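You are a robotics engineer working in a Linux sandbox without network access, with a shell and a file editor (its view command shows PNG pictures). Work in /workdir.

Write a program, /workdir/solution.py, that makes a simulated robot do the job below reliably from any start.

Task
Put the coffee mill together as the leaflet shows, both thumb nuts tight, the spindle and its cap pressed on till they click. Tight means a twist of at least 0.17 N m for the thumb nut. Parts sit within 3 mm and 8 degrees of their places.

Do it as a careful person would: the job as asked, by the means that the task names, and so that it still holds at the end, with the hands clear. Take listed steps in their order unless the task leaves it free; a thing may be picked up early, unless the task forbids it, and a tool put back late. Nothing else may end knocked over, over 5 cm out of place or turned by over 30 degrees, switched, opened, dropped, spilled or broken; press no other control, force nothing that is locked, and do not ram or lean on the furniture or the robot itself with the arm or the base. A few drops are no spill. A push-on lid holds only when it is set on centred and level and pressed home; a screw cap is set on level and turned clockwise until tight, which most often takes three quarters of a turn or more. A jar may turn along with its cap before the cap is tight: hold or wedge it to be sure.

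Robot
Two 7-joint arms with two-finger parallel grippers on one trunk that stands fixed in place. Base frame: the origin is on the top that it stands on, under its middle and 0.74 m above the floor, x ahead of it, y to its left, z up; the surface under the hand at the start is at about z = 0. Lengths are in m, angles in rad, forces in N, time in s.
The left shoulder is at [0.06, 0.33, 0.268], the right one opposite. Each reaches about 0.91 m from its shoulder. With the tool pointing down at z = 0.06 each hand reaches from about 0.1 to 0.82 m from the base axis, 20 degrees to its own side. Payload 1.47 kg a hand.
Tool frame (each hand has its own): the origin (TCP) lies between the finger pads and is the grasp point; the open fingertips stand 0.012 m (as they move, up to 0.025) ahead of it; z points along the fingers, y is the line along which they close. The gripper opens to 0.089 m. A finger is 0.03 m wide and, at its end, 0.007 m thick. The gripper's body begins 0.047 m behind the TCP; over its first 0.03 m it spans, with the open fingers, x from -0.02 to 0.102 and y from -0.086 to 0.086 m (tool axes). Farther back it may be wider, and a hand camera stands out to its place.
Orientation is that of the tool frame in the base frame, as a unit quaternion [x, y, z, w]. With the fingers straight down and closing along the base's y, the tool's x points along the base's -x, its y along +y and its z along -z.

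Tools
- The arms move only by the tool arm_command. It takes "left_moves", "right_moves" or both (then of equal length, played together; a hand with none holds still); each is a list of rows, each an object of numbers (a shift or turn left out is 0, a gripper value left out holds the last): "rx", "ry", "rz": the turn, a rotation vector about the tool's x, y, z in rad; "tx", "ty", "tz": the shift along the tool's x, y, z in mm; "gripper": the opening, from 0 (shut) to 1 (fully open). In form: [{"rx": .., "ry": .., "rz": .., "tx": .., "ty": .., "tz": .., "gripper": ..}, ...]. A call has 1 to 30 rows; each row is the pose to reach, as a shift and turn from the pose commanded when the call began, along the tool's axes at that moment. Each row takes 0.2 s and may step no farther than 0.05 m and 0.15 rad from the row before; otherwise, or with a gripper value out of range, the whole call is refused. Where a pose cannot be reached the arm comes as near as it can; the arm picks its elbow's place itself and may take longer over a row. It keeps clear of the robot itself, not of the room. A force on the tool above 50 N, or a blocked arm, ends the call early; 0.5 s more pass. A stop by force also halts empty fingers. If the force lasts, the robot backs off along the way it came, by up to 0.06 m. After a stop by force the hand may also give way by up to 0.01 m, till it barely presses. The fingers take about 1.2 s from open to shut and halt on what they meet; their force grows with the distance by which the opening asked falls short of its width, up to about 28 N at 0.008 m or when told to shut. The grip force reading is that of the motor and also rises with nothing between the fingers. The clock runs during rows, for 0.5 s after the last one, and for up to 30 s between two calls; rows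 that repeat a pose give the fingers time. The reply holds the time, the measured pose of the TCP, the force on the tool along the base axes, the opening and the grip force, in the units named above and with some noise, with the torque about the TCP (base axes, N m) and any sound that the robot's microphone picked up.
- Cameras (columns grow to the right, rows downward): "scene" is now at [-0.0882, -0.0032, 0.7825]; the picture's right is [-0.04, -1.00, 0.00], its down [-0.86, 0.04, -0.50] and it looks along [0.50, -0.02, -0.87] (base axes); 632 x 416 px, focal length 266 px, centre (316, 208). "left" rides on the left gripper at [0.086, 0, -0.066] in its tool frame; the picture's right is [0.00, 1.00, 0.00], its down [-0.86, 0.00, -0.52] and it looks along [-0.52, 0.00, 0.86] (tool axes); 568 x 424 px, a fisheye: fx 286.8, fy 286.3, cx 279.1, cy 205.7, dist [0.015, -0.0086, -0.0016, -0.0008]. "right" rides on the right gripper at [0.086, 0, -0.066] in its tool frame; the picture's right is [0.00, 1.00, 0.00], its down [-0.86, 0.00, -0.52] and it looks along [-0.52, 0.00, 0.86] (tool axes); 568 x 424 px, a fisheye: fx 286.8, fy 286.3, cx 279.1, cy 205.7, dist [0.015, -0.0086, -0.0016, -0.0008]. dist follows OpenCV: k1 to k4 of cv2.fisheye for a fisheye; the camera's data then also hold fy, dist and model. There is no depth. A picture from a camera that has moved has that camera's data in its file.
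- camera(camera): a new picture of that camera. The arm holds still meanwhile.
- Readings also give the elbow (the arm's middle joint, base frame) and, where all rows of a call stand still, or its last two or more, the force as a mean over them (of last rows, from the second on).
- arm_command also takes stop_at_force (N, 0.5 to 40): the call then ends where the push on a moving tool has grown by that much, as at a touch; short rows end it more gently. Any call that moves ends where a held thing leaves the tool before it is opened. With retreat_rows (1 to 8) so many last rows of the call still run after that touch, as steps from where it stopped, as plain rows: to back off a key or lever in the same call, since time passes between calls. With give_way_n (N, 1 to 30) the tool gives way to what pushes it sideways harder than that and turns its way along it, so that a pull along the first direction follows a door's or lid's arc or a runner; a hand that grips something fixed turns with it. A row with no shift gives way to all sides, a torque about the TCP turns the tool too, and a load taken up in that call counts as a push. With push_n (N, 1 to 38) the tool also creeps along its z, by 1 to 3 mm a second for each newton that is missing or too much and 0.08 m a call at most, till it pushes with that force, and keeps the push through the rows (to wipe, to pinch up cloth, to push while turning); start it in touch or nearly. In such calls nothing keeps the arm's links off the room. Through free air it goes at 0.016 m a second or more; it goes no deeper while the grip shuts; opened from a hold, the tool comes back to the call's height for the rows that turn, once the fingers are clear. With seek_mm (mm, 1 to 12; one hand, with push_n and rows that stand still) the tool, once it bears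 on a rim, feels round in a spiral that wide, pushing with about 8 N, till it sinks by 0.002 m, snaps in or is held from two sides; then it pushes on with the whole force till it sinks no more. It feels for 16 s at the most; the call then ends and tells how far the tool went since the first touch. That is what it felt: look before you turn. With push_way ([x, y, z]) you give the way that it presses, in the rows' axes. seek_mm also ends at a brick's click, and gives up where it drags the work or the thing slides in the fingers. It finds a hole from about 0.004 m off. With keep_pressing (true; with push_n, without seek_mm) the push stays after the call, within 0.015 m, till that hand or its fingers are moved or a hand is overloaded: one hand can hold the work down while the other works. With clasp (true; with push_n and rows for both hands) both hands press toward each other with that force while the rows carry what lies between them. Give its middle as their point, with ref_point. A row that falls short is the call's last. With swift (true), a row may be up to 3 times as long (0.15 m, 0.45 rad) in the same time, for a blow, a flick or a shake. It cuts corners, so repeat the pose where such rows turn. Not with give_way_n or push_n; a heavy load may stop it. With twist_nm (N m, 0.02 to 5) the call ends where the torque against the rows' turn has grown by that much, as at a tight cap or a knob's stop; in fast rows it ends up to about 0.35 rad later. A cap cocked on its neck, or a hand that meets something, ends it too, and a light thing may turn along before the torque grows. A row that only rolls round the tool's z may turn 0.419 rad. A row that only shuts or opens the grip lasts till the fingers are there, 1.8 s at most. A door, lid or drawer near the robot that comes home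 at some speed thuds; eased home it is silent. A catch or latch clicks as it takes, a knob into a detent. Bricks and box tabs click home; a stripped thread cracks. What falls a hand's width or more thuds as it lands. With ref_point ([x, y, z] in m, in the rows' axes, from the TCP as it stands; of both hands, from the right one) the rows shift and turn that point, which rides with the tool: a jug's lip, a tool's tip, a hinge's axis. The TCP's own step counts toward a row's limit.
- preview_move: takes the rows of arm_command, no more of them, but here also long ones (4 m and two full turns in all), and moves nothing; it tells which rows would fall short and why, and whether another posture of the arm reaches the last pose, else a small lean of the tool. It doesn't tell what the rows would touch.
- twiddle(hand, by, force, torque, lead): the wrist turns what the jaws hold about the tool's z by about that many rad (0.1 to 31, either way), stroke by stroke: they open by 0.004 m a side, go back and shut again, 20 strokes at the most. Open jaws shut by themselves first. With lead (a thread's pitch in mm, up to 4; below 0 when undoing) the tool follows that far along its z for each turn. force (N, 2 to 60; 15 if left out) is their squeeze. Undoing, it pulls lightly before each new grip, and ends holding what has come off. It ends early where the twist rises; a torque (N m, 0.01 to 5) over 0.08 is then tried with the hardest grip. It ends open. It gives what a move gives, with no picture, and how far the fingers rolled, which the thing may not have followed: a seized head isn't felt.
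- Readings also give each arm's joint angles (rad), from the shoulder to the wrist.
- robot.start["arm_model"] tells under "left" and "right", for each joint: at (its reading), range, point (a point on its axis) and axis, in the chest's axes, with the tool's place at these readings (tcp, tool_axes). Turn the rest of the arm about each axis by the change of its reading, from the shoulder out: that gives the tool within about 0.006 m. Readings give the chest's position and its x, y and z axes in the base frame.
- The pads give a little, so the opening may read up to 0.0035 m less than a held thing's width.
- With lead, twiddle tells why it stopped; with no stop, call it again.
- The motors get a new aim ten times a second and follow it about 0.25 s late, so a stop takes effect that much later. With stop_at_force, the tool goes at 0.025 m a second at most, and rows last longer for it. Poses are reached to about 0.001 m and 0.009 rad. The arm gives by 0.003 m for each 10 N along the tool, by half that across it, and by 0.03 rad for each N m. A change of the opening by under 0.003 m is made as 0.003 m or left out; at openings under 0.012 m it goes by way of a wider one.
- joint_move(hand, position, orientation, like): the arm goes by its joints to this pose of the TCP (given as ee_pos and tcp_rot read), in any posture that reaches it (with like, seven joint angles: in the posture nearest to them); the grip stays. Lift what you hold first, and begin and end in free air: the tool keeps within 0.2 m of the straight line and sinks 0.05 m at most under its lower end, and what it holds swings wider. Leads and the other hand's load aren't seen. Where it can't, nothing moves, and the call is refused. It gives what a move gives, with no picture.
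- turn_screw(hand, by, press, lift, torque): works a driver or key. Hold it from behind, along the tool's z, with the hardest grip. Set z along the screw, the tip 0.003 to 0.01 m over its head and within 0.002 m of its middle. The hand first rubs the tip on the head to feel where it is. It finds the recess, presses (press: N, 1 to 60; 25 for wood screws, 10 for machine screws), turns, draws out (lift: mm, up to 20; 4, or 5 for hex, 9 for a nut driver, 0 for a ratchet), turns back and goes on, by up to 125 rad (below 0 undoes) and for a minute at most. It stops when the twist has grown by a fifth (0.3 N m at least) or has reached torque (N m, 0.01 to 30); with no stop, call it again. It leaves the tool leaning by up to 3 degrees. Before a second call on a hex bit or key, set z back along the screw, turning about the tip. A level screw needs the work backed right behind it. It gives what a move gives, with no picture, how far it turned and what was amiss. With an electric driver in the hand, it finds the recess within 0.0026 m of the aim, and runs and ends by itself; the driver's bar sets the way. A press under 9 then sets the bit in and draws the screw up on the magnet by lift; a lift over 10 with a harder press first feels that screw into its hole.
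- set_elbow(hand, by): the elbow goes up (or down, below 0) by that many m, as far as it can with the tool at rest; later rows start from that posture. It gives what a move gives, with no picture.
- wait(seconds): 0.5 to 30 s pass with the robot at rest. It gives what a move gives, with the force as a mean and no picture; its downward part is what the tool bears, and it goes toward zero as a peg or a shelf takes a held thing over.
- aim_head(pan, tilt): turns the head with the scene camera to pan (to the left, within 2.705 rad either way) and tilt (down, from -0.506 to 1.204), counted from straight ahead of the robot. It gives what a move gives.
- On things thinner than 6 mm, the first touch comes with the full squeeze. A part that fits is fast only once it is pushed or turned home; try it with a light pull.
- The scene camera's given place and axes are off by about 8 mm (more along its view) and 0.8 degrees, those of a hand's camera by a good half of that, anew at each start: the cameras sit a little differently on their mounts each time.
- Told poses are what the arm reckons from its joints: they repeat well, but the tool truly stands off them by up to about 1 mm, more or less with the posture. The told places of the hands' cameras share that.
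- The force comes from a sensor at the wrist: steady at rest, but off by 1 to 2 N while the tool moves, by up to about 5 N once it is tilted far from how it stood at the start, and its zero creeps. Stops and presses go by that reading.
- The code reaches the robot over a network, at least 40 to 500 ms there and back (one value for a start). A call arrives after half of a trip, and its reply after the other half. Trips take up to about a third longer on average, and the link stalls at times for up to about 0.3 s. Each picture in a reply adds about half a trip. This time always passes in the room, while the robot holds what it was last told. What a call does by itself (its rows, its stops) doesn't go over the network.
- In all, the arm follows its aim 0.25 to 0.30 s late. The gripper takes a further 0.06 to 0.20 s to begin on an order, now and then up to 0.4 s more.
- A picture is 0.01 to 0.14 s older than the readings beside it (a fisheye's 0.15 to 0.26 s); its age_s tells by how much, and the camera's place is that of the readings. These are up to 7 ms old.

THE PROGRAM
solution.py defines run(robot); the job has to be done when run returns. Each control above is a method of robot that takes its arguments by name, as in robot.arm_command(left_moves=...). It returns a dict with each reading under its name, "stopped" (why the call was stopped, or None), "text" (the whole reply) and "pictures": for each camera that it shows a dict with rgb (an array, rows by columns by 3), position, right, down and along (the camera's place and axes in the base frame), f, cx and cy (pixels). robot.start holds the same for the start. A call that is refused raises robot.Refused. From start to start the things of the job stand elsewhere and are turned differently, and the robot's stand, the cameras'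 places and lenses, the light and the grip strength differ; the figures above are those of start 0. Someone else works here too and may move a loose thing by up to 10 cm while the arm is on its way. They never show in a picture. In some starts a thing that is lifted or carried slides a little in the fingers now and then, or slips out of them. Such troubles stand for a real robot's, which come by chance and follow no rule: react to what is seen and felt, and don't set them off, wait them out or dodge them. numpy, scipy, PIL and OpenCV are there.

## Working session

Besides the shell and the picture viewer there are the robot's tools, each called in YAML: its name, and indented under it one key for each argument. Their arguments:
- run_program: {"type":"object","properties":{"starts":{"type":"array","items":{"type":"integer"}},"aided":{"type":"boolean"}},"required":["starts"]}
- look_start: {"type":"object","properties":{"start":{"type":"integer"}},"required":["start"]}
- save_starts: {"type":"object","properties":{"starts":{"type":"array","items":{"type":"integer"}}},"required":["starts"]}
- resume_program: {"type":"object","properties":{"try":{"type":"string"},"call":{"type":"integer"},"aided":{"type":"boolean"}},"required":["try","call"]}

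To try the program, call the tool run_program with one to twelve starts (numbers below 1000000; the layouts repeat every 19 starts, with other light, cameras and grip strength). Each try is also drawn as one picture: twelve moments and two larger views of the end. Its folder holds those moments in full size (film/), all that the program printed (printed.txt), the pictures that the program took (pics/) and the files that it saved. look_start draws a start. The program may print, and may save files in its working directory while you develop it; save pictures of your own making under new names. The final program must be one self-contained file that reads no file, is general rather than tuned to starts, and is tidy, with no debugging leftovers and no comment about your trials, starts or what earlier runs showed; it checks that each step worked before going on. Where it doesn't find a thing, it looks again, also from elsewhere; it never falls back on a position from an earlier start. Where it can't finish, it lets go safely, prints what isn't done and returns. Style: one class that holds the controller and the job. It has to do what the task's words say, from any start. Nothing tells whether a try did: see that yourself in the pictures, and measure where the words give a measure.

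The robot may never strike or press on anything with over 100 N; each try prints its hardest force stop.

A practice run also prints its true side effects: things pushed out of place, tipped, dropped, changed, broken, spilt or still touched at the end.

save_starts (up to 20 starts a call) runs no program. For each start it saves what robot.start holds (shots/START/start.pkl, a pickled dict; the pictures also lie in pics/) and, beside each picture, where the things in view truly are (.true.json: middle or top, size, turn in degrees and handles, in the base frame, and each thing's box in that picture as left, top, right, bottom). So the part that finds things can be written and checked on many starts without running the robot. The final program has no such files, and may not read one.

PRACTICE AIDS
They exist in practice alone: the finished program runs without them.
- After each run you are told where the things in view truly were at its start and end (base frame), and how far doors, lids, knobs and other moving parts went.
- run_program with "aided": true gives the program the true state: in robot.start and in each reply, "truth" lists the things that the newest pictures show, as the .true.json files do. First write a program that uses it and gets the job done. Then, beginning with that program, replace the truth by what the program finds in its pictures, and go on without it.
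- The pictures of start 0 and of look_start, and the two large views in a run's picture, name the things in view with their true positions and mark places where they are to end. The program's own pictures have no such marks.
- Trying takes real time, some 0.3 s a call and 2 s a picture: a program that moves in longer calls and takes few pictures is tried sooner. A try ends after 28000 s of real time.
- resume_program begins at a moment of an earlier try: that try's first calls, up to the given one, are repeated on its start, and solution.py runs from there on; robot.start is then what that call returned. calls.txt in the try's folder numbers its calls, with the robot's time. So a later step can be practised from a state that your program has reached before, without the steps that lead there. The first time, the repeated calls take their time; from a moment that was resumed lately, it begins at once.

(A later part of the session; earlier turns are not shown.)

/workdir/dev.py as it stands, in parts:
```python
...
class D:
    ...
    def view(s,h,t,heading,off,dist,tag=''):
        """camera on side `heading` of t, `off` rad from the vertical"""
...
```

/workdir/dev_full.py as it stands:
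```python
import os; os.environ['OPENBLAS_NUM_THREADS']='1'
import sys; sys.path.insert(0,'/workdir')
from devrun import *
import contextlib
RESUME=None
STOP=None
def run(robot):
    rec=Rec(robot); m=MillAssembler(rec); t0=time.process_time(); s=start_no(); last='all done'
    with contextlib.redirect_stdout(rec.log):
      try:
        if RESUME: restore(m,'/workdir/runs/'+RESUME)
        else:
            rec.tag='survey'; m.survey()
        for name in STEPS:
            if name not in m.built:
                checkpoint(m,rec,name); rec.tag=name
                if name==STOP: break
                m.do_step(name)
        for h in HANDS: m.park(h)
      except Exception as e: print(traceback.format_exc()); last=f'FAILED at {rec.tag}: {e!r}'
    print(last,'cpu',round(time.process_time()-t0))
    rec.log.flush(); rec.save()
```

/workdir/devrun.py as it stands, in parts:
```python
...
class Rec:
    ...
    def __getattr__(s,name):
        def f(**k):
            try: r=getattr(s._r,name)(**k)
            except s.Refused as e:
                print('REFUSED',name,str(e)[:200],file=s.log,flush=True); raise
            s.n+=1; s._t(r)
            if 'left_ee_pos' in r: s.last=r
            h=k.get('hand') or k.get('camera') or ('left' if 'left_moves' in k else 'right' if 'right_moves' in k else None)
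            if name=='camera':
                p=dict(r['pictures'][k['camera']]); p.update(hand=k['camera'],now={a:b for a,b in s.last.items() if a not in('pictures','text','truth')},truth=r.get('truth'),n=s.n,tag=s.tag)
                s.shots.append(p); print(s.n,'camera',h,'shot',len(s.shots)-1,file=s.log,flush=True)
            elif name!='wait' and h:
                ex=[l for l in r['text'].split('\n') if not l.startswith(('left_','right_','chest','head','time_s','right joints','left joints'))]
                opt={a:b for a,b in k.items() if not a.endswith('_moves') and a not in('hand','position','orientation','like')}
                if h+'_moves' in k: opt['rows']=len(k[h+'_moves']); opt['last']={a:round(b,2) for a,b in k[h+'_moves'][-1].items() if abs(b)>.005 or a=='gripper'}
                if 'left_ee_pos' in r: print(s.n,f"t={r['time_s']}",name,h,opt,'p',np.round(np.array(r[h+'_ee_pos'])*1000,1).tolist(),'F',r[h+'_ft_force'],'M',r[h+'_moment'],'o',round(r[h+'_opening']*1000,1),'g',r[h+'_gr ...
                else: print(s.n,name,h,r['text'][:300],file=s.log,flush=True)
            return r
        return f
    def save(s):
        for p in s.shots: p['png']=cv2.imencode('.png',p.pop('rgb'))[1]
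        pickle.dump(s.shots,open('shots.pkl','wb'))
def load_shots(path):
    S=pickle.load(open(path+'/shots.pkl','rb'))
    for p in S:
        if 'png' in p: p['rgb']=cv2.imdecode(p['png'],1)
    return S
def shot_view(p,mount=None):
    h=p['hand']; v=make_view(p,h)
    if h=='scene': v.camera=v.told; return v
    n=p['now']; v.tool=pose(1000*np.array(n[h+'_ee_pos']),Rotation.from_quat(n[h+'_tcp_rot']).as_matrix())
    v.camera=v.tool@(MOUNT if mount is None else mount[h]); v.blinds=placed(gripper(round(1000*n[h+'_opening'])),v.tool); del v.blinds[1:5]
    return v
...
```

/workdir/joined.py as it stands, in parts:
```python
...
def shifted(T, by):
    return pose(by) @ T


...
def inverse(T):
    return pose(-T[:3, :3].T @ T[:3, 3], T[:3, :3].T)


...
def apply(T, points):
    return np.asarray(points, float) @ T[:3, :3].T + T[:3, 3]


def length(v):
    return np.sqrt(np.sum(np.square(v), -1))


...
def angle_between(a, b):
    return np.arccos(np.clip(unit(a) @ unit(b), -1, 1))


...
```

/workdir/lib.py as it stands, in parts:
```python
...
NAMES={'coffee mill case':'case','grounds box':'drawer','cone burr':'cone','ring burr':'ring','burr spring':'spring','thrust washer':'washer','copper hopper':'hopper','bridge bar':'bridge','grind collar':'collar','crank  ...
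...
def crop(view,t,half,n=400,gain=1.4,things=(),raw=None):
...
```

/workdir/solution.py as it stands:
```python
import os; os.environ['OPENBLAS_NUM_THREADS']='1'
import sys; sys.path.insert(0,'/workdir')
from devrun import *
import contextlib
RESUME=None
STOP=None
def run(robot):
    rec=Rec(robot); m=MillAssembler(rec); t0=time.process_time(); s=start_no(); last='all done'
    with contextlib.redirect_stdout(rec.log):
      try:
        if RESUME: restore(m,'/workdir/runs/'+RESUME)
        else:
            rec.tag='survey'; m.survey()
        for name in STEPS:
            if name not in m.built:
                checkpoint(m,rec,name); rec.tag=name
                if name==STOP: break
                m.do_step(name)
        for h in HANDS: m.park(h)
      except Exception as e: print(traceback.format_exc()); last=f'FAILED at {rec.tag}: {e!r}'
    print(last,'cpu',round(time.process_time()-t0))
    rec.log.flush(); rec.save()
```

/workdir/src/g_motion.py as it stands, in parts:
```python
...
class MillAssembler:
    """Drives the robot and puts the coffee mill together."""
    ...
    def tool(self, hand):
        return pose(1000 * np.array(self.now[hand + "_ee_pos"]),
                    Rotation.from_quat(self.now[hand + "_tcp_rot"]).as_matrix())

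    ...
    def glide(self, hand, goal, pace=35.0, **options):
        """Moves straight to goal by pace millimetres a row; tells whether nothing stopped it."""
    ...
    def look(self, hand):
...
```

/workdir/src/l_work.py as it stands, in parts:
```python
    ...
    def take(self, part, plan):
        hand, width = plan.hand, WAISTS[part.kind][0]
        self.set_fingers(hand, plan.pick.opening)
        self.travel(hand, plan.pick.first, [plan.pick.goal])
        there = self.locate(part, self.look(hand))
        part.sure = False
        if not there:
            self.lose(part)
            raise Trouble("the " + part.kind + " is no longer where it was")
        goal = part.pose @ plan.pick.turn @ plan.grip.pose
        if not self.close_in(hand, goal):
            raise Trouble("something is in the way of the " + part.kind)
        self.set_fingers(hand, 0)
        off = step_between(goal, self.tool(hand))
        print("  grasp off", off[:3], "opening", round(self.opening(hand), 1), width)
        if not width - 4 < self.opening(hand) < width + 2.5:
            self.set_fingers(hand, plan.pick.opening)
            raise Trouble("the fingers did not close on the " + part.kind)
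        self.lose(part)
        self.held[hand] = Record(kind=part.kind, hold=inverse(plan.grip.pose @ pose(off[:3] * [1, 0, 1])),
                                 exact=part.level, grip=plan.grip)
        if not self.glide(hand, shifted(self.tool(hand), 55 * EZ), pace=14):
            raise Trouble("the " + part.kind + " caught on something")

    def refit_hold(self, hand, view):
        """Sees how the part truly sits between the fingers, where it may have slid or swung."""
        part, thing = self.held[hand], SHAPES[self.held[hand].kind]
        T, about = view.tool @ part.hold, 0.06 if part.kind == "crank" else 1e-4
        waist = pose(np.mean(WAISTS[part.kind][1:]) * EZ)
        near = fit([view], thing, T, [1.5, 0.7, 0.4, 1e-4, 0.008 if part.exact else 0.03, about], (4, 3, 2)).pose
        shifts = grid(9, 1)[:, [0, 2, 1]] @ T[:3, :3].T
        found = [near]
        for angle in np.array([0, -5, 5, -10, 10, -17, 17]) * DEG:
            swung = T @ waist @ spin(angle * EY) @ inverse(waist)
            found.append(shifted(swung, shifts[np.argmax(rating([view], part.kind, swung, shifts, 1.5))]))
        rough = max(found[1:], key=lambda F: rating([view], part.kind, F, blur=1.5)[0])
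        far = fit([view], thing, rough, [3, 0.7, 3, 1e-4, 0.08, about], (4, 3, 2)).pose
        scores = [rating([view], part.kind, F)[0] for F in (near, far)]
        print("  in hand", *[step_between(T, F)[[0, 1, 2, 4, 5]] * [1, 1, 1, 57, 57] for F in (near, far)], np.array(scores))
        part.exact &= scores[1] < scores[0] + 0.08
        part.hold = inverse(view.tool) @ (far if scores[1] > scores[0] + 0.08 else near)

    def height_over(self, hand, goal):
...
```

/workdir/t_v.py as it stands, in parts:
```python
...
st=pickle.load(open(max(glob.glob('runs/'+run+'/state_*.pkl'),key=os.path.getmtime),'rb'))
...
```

View /workdir/runs/017_start0/film.png

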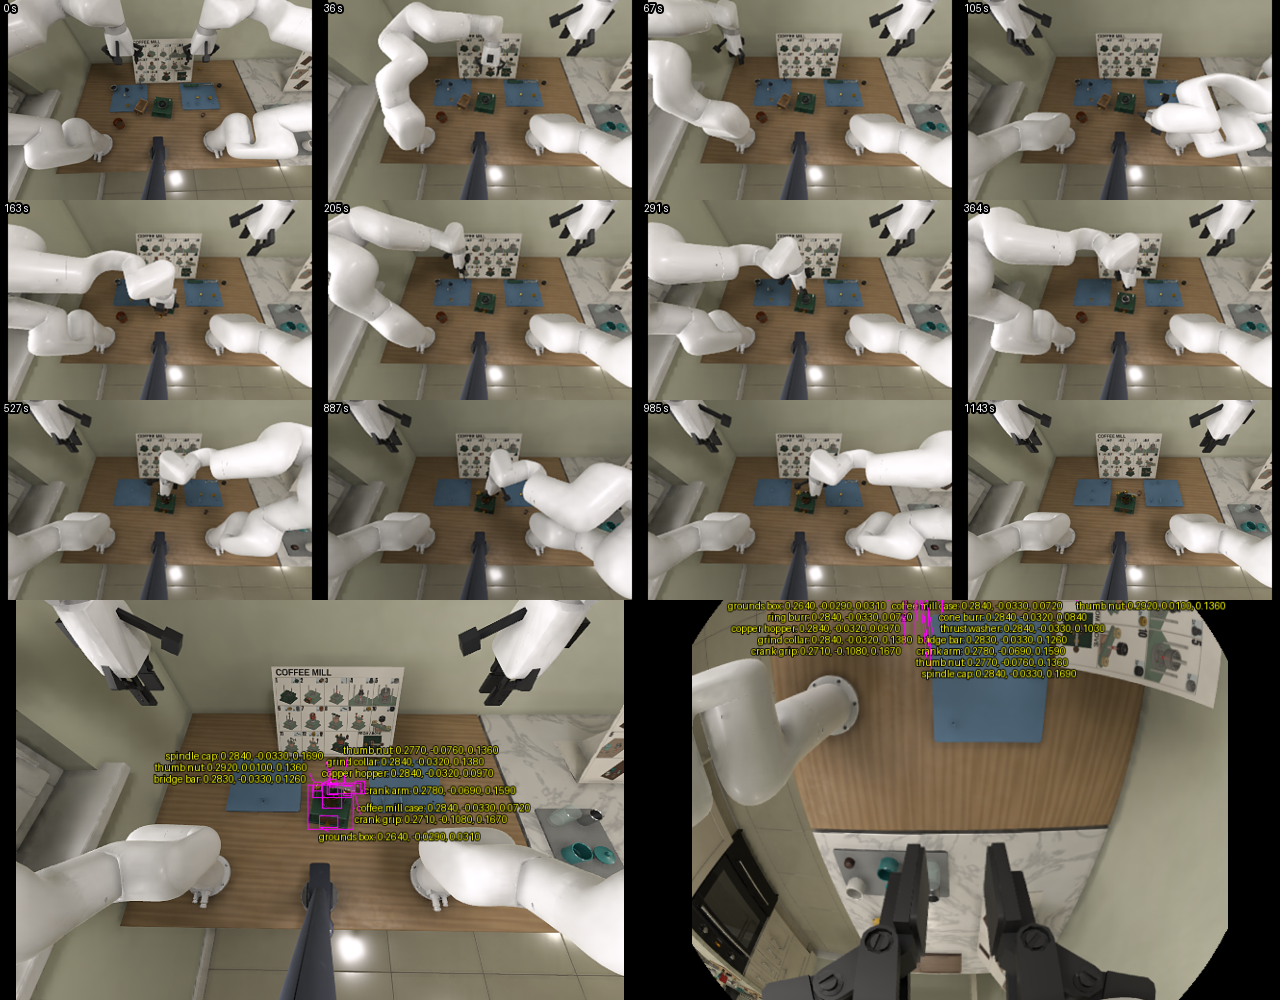

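```bash
cd /workdir; ls -la runs/017_start0 | head -40; grep -n -A45 'checkpoint spring' runs/017_start0/log.txt | cut -c1-260
```

```text
total 24916
drwxr-xr-x  4 agent agent     4096 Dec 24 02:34 .
drwxr-xr-x 25 agent agent     4096 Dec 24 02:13 ..
-rw-r--r--  1 agent agent     9670 Jan  1  1970 calls.txt
drwxr-xr-x  2 agent agent     4096 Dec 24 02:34 film
-rw-r--r--  1 agent agent  1493664 Jan  1  1970 film.png
-rw-r--r--  1 agent agent    60251 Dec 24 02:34 log.txt
drwxr-xr-x  2 agent agent     4096 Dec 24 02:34 pics
-rw-r--r--  1 agent agent       16 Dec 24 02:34 printed.txt
-rw-r--r--  1 agent agent 23059788 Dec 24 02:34 shots.pkl
-rw-r--r--  1 agent agent      829 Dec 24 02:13 solution.py
-rw-r--r--  1 agent agent    57686 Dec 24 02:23 state_bridge.pkl
-rw-r--r--  1 agent agent    57766 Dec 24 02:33 state_cap.pkl
-rw-r--r--  1 agent agent    57720 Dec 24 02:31 state_collar.pkl
-rw-r--r--  1 agent agent    57559 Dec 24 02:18 state_cone.pkl
-rw-r--r--  1 agent agent    57743 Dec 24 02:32 state_crank.pkl
-rw-r--r--  1 agent agent    57491 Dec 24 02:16 state_drawer.pkl
-rw-r--r--  1 agent agent    57717 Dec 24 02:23 state_first_nut.pkl
-rw-r--r--  1 agent agent    57788 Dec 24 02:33 state_grip.pkl
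-rw-r--r--  1 agent agent    57663 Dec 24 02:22 state_hopper.pkl
-rw-r--r--  1 agent agent    57582 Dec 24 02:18 state_ring.pkl
-rw-r--r--  1 agent agent    57747 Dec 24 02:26 state_second_nut.pkl
-rw-r--r--  1 agent agent    57526 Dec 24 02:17 state_spindle.pkl
-rw-r--r--  1 agent agent    57605 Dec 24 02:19 state_spring.pkl
-rw-r--r--  1 agent agent    57632 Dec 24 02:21 state_washer.pkl
177:--- checkpoint spring after call 166 t 327.2
178-167 t=328.6 arm_command left {'rows': 1, 'last': {'tx': -1.03, 'tz': -4.07}} p [269.0, -30.0, 220.0] F [-0.3, 0.5, 0.0] M [-0.08, -0.06, -0.01] o 53.5 g 0.0 
179-168 t=330.9 joint_move left {} p [400.6, 215.2, 220.1] F [-0.4, 0.5, 0.0] M [-0.07, -0.05, 0.01] o 53.5 g 0.1 
180-169 t=332.4 arm_command left {'rows': 4, 'last': {'tx': 6.87, 'ty': 0.14, 'tz': 109.39, 'ry': -0.01}} p [400.3, 216.0, 110.6] F [-0.4, 0.3, 0.0] M [-0.07, -0.06, -0.01] o 53.5 g 0.1 
181-171 camera left shot 31
182-172 t=336.8 joint_move left {} p [407.4, 237.8, 110.7] F [-0.3, 0.5, 0.0] M [-0.09, -0.03, 0.01] o 53.5 g 0.2 
183-174 camera left shot 32
184-175 t=341.2 joint_move left {} p [386.2, 241.1, 111.2] F [-0.5, 0.5, 0.1] M [-0.08, -0.07, 0.01] o 53.5 g 0.0 
185-177 camera left shot 33
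186-  inspected [('spring', 0.81, 0), ('spring', 0.81, 0), ('spring', 0.44, 28)]
187-spring | spring True left 0 7 0 0.7
188-178 t=345.1 arm_command left {'rows': 1, 'last': {'gripper': 0.32}} p [386.2, 241.1, 111.2] F [-0.4, 0.6, 0.2] M [-0.1, -0.05, 0.01] o 27.5 g 0.0 
189-179 t=350.8 joint_move left {} p [394.9, 228.3, 95.8] F [-0.5, 0.6, 0.3] M [-0.1, -0.09, 0.02] o 27.5 g 0.0 
190-181 camera left shot 34
191-  located spring [-1.25 -0.28 -0.  ] 0.79 0.81
192-182 t=353.4 arm_command left {'rows': 1, 'last': {'tx': 0.84, 'ty': 1.74, 'tz': 25.73, 'rx': -0.01}} p [392.3, 228.3, 69.7] F [-0.4, 0.5, 0.4] M [-0.1, -0.05, 0.02] o 27.5 g 0.0 
193-183 t=355.6 arm_command left {'stop_at_force': 6, 'rows': 7, 'last': {'tx': -0.42, 'ty': -0.72, 'tz': 29.63, 'rx': 0.01}} p [392.9, 229.0, 40.5] F [-0.4, 0.4, 0.3] M [-0.07, -0.07, 0.01] o 27.5 g 0.1 
194-184 t=357.1 arm_command left {'rows': 1, 'last': {'gripper': 0.0}} p [392.8, 229.2, 40.4] F [-0.5, 0.4, 0.3] M [-0.05, -0.08, 0.01] o 14.5 g 28.0 
195-  grasp off [-0.57  0.56 -0.34] opening 14.5 14
196-185 t=358.7 arm_command left {'rows': 4, 'last': {'tx': 0.11, 'ty': -0.19, 'tz': -55.0}} p [393.1, 228.8, 94.6] F [-0.4, 0.4, 0.0] M [-0.08, -0.05, 0.0] o 14.5 g 28.2 
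197-186 t=360.1 arm_command left {'rows': 3, 'last': {'tx': 0.17, 'ty': -0.3, 'tz': -85.4}} p [393.0, 228.9, 180.5] F [-0.4, 0.5, 0.0] M [-0.07, -0.07, 0.0] o 14.5 g 27.9 
198-187 t=363.0 joint_move left {} p [284.7, -32.6, 220.6] F [-0.6, 0.5, 0.3] M [-0.09, -0.08, 0.01] o 14.5 g 27.8 
199-189 camera left shot 35
200-  in hand [ 0.76 -1.02 -0.06  0.08 -0.  ] [-9.25 -0.26 -8.48 -4.06  0.  ] [0.7  0.81]
201-  case [ 0.07 -0.09 -0.24] 0.63
202-190 t=365.9 arm_command left {'rows': 1, 'last': {'tx': 11.94, 'ty': 0.43, 'tz': -7.46, 'ry': -0.07}} p [287.9, -43.7, 227.8] F [-0.5, 0.2, 0.3] M [-0.05, -0.09, 0.0] o 14.5 g 27.8 
203-192 camera left shot 36
204-  in hand [-0.7  -0.02  0.09  0.68  0.  ] [-1.45 -0.09  0.29  9.24  0.  ] [0.85 0.92]
205-  case [ 0.28 -0.08 -0.07] 0.59
206-193 t=368.7 arm_command left {'rows': 2, 'last': {'tx': 1.24, 'ty': -0.41, 'tz': 7.52, 'ry': 0.01, 'rz': 0.01}} p [289.0, -44.4, 220.7] F [-0.6, 0.4, 0.4] M [-0.09, -0.09, 0.01] o 14.5 g 28.0 
207-194 t=369.8 arm_command left {'rows': 2, 'last': {'tx': 0.16, 'ty': 0.36, 'tz': 7.5}} p [288.6, -44.1, 213.1] F [-0.6, 0.5, 0.3] M [-0.08, -0.08, -0.01] o 14.5 g 27.3 
208-195 t=373.4 arm_command left {'stop_at_force': 4.0, 'rows': 27, 'last': {'tx': 4.7, 'ty': -0.05, 'tz': 83.76, 'rz': 0.01}} p [288.2, -45.6, 176.4] F [0.5, -3.2, -0.7] M [-0.21, -0.14, 0.01] o 14.5 g 28.0 stopped in row 14 (left hand): the force on the tool
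209-  left 40.2 [ 0.5 -3.2 -0.7]
210-196 t=391.6 arm_command left {'push_n': 8, 'push_way': [0.056011199440028, -0.0003519824008799549, 0.9984300784960752], 'seek_mm': 4, 'rows': 4, 'last': {}} p [288.4, -52.9, 119.8] F [-0.6, 0.2, 1.7] M [-0.08, -0.08, 0.0] o 14.0 g 27.8 the left tool went s
211-  sought [ 9.06  3.09 15.9 ] False
212-197 t=392.8 arm_command left {'rows': 1, 'last': {'gripper': 0.26}} p [288.4, -52.7, 119.6] F [-0.6, 1.0, 0.2] M [-0.09, -0.09, -0.01] o 23.2 g 0.1 
213-198 t=394.6 arm_command left {'rows': 5, 'last': {'tx': -6.87, 'ty': -0.66, 'tz': -83.72}} p [288.8, -52.1, 203.3] F [-0.7, 0.7, 0.4] M [-0.12, -0.13, -0.01] o 23.2 g 0.1 
214-200 camera left shot 37
215-  seated [-0.16  0.29 -0.18 -0.  ] 0.21 82
216---- checkpoint washer after call 200 t 395.8
217-washer | washer True left 0 -3 0 1.4
218-201 t=397.9 arm_command left {'rows': 1, 'last': {'gripper': 0.43}} p [288.8, -52.0, 203.2] F [-0.8, 0.4, 0.4] M [-0.09, -0.13, -0.01] o 38.5 g 0.0 
219-202 t=399.1 arm_command left {'rows': 2, 'last': {'tx': -4.58, 'ty': -0.36, 'tz': -56.61}} p [288.3, -51.8, 260.4] F [-0.8, 0.4, 0.3] M [-0.08, -0.12, -0.02] o 38.0 g 0.0 
220-203 t=402.6 joint_move left {} p [310.3, 200.4, 259.7] F [-0.7, 0.3, 0.1] M [-0.06, -0.1, 0.01] o 38.5 g 0.1 
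221-204 t=404.7 arm_command left {'rows': 5, 'last': {'tx': 0.46, 'ty': -0.21, 'tz': 166.67}} p [309.7, 200.8, 93.1] F [-0.9, 0.4, 0.3] M [-0.08, -0.14, 0.02] o 38.0 g 0.0 
222-206 camera left shot 38
```

```bash
cd /workdir && df -h . | tail -1; du -sh runs; cat t_v.py; cat > t_h2.py <<'E'
from devrun import *
import sys
run=sys.argv[1]; S=load_shots('runs/'+run); st=pickle.load(open(f'runs/{run}/state_spindle.pkl','rb'))
ims=[]
for i in map(int,sys.argv[2:]):
    v=shot_view(S[i],st['mount']); ims.append(crop(v,apply(v.tool,[0,0,25]),45,500))
    print(i,S[i]['tag'],[(t['name'],t['centre'],t['tilt']) for t in S[i]['truth'] if NAMES.get(t['name'])==S[i]['tag'].split()[-1]],v.tool[:3,3])
save('v/a.png',ims,3)
E
python t_h2.py 017_start0 35 36 37 39
```

```text
/dev/vda        252G  1.9G   80G   3% /
385M	runs
from devrun import *
import sys
run=sys.argv[1]; S=load_shots('runs/'+run)
import glob,os
st=pickle.load(open(max(glob.glob('runs/'+run+'/state_*.pkl'),key=os.path.getmtime),'rb'))
idx=[int(a) for a in sys.argv[2].split(',')]; half=float(sys.argv[3]); z=float(sys.argv[4])
ims=[]
for i in idx:
    v=shot_view(S[i],st['mount'])
    ims.append(crop(v,st['case'][:3,3]+z*EZ,half,420))
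    cv2.putText(ims[-1],f"{i} {S[i]['tag']}",(5,18),0,.6,(255,255,0),1)
save('v/a.png',ims,3)
35 spring [('burr spring', [0.284, -0.032, 0.199], 0)] [284.9 -32.4 220.7]
36 spring [('burr spring', [0.287, -0.042, 0.207], 4)] [287.9 -43.7 227.8]
37 spring [('burr spring', [0.286, -0.049, 0.095], 9)] [288.8 -52.1 203.2]
39 washer [('thrust washer', [0.284, -0.033, 0.19], 0)] [284.7 -33.5 210.6]
```

View /workdir/v/a.png

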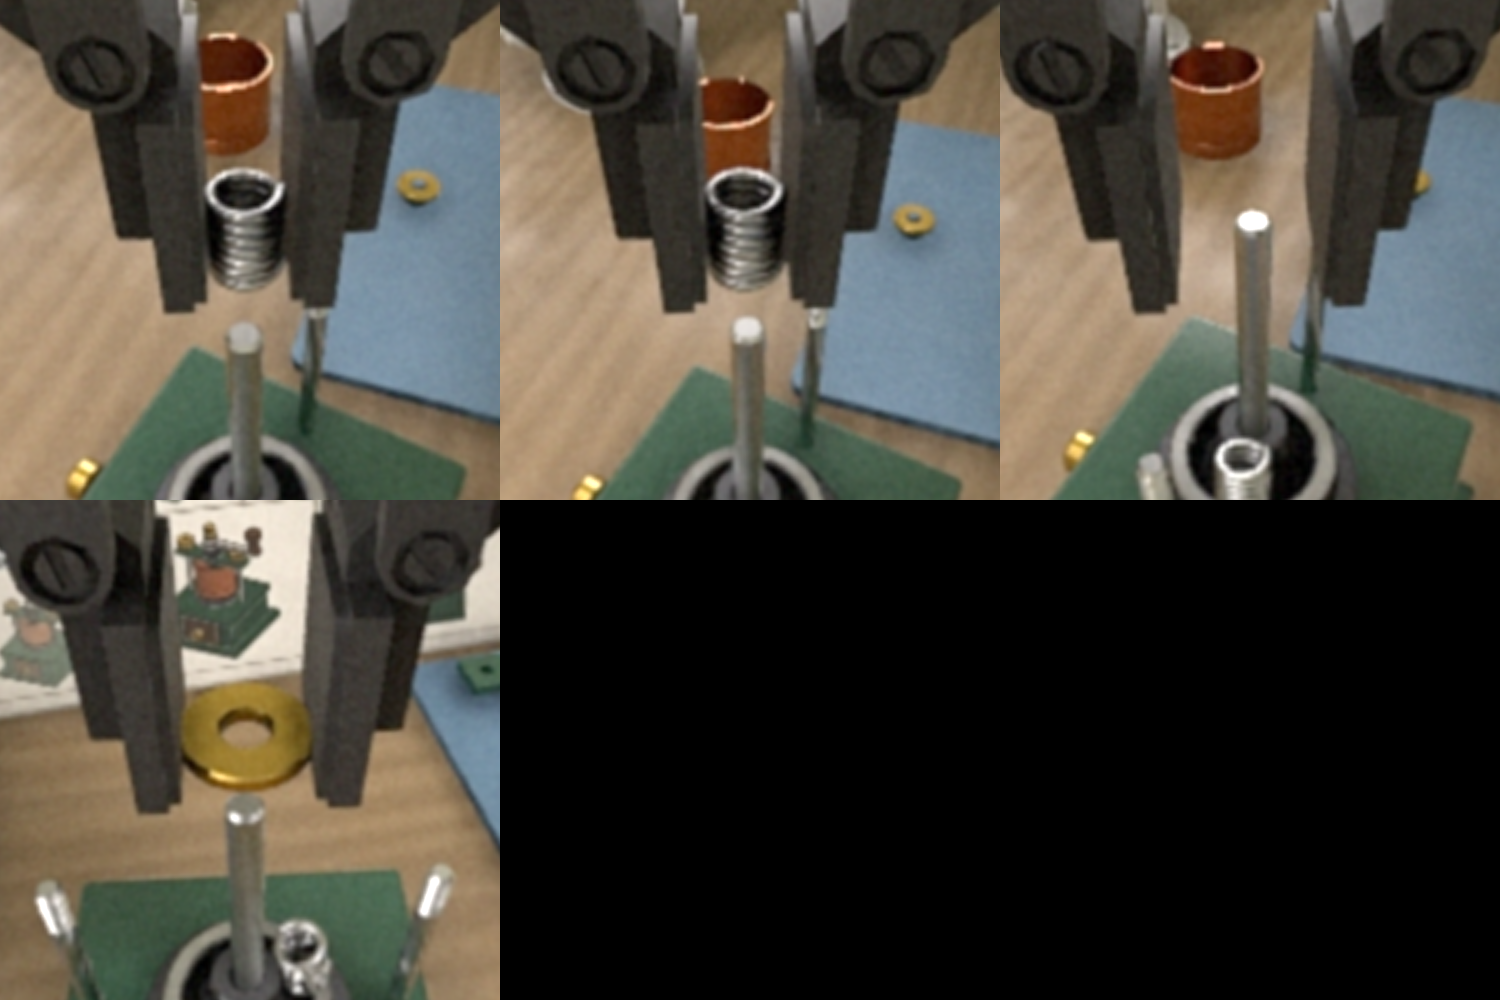

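```bash
cd /workdir && python - <<'E'
import re
p='devrun.py'; s=open(p).read()
s=s.replace("""                s.shots.append(p); print(s.n,'camera',h,'shot',len(s.shots)-1,file=s.log,flush=True)
""","""                s.shots.append(p); print(s.n,'camera',h,'shot',len(s.shots)-1,file=s.log,flush=True)
                m=s.__dict__.get('m')
                if m is not None and h!='scene':
                    import copy
                    p['ctx']=copy.deepcopy(dict(held=m.held,case=m.case,built=m.built,mount=m.mount,wood=m.wood))
                    if m.held[h] and r.get('truth'):
                        k=m.held[h].kind; T=m.tool(h); want=apply(m.held[h].hold,SHAPES[k].middle)
                        for t in r['truth']:
                            c=apply(inverse(T),1000*np.array(t['centre']))
                            if NAMES.get(t['name'])==k and length(c-want)<40: print('    TRUE hold',k,c-want,'tilt',t['tilt'],round(angle_between((T@m.held[h].hold)[:3,2],EZ)/DEG,1),'SLID' if length((c-want)[[0,2]])>2.5 else '',file=s.log,flush=True)
""")
open(p,'w').write(s)
p='dev_full.py'; s=open(p).read()
s=s.replace("m=MillAssembler(rec);","m=rec.m=MillAssembler(rec);")
open(p,'w').write(s)
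p='src/l_work.py'; s=open(p).read()
s=s.replace("""        if not self.glide(hand, shifted(self.tool(hand), 55 * EZ), pace=14):
""","""        self.held[hand].first = None
        self.look(hand)
        if not self.glide(hand, shifted(self.tool(hand), 55 * EZ), pace=14):
""")
s=s.replace("""        part.exact &= scores[1] < scores[0] + 0.08
        part.hold = inverse(view.tool) @ (far if scores[1] > scores[0] + 0.08 else near)
""","""        part.exact &= scores[1] < scores[0] + 0.25
        part.hold = inverse(view.tool) @ (far if scores[1] > scores[0] + 0.25 else near)
""")
open(p,'w').write(s)
E
cp dev_full.py solution.py
```

```text
(no output)
```

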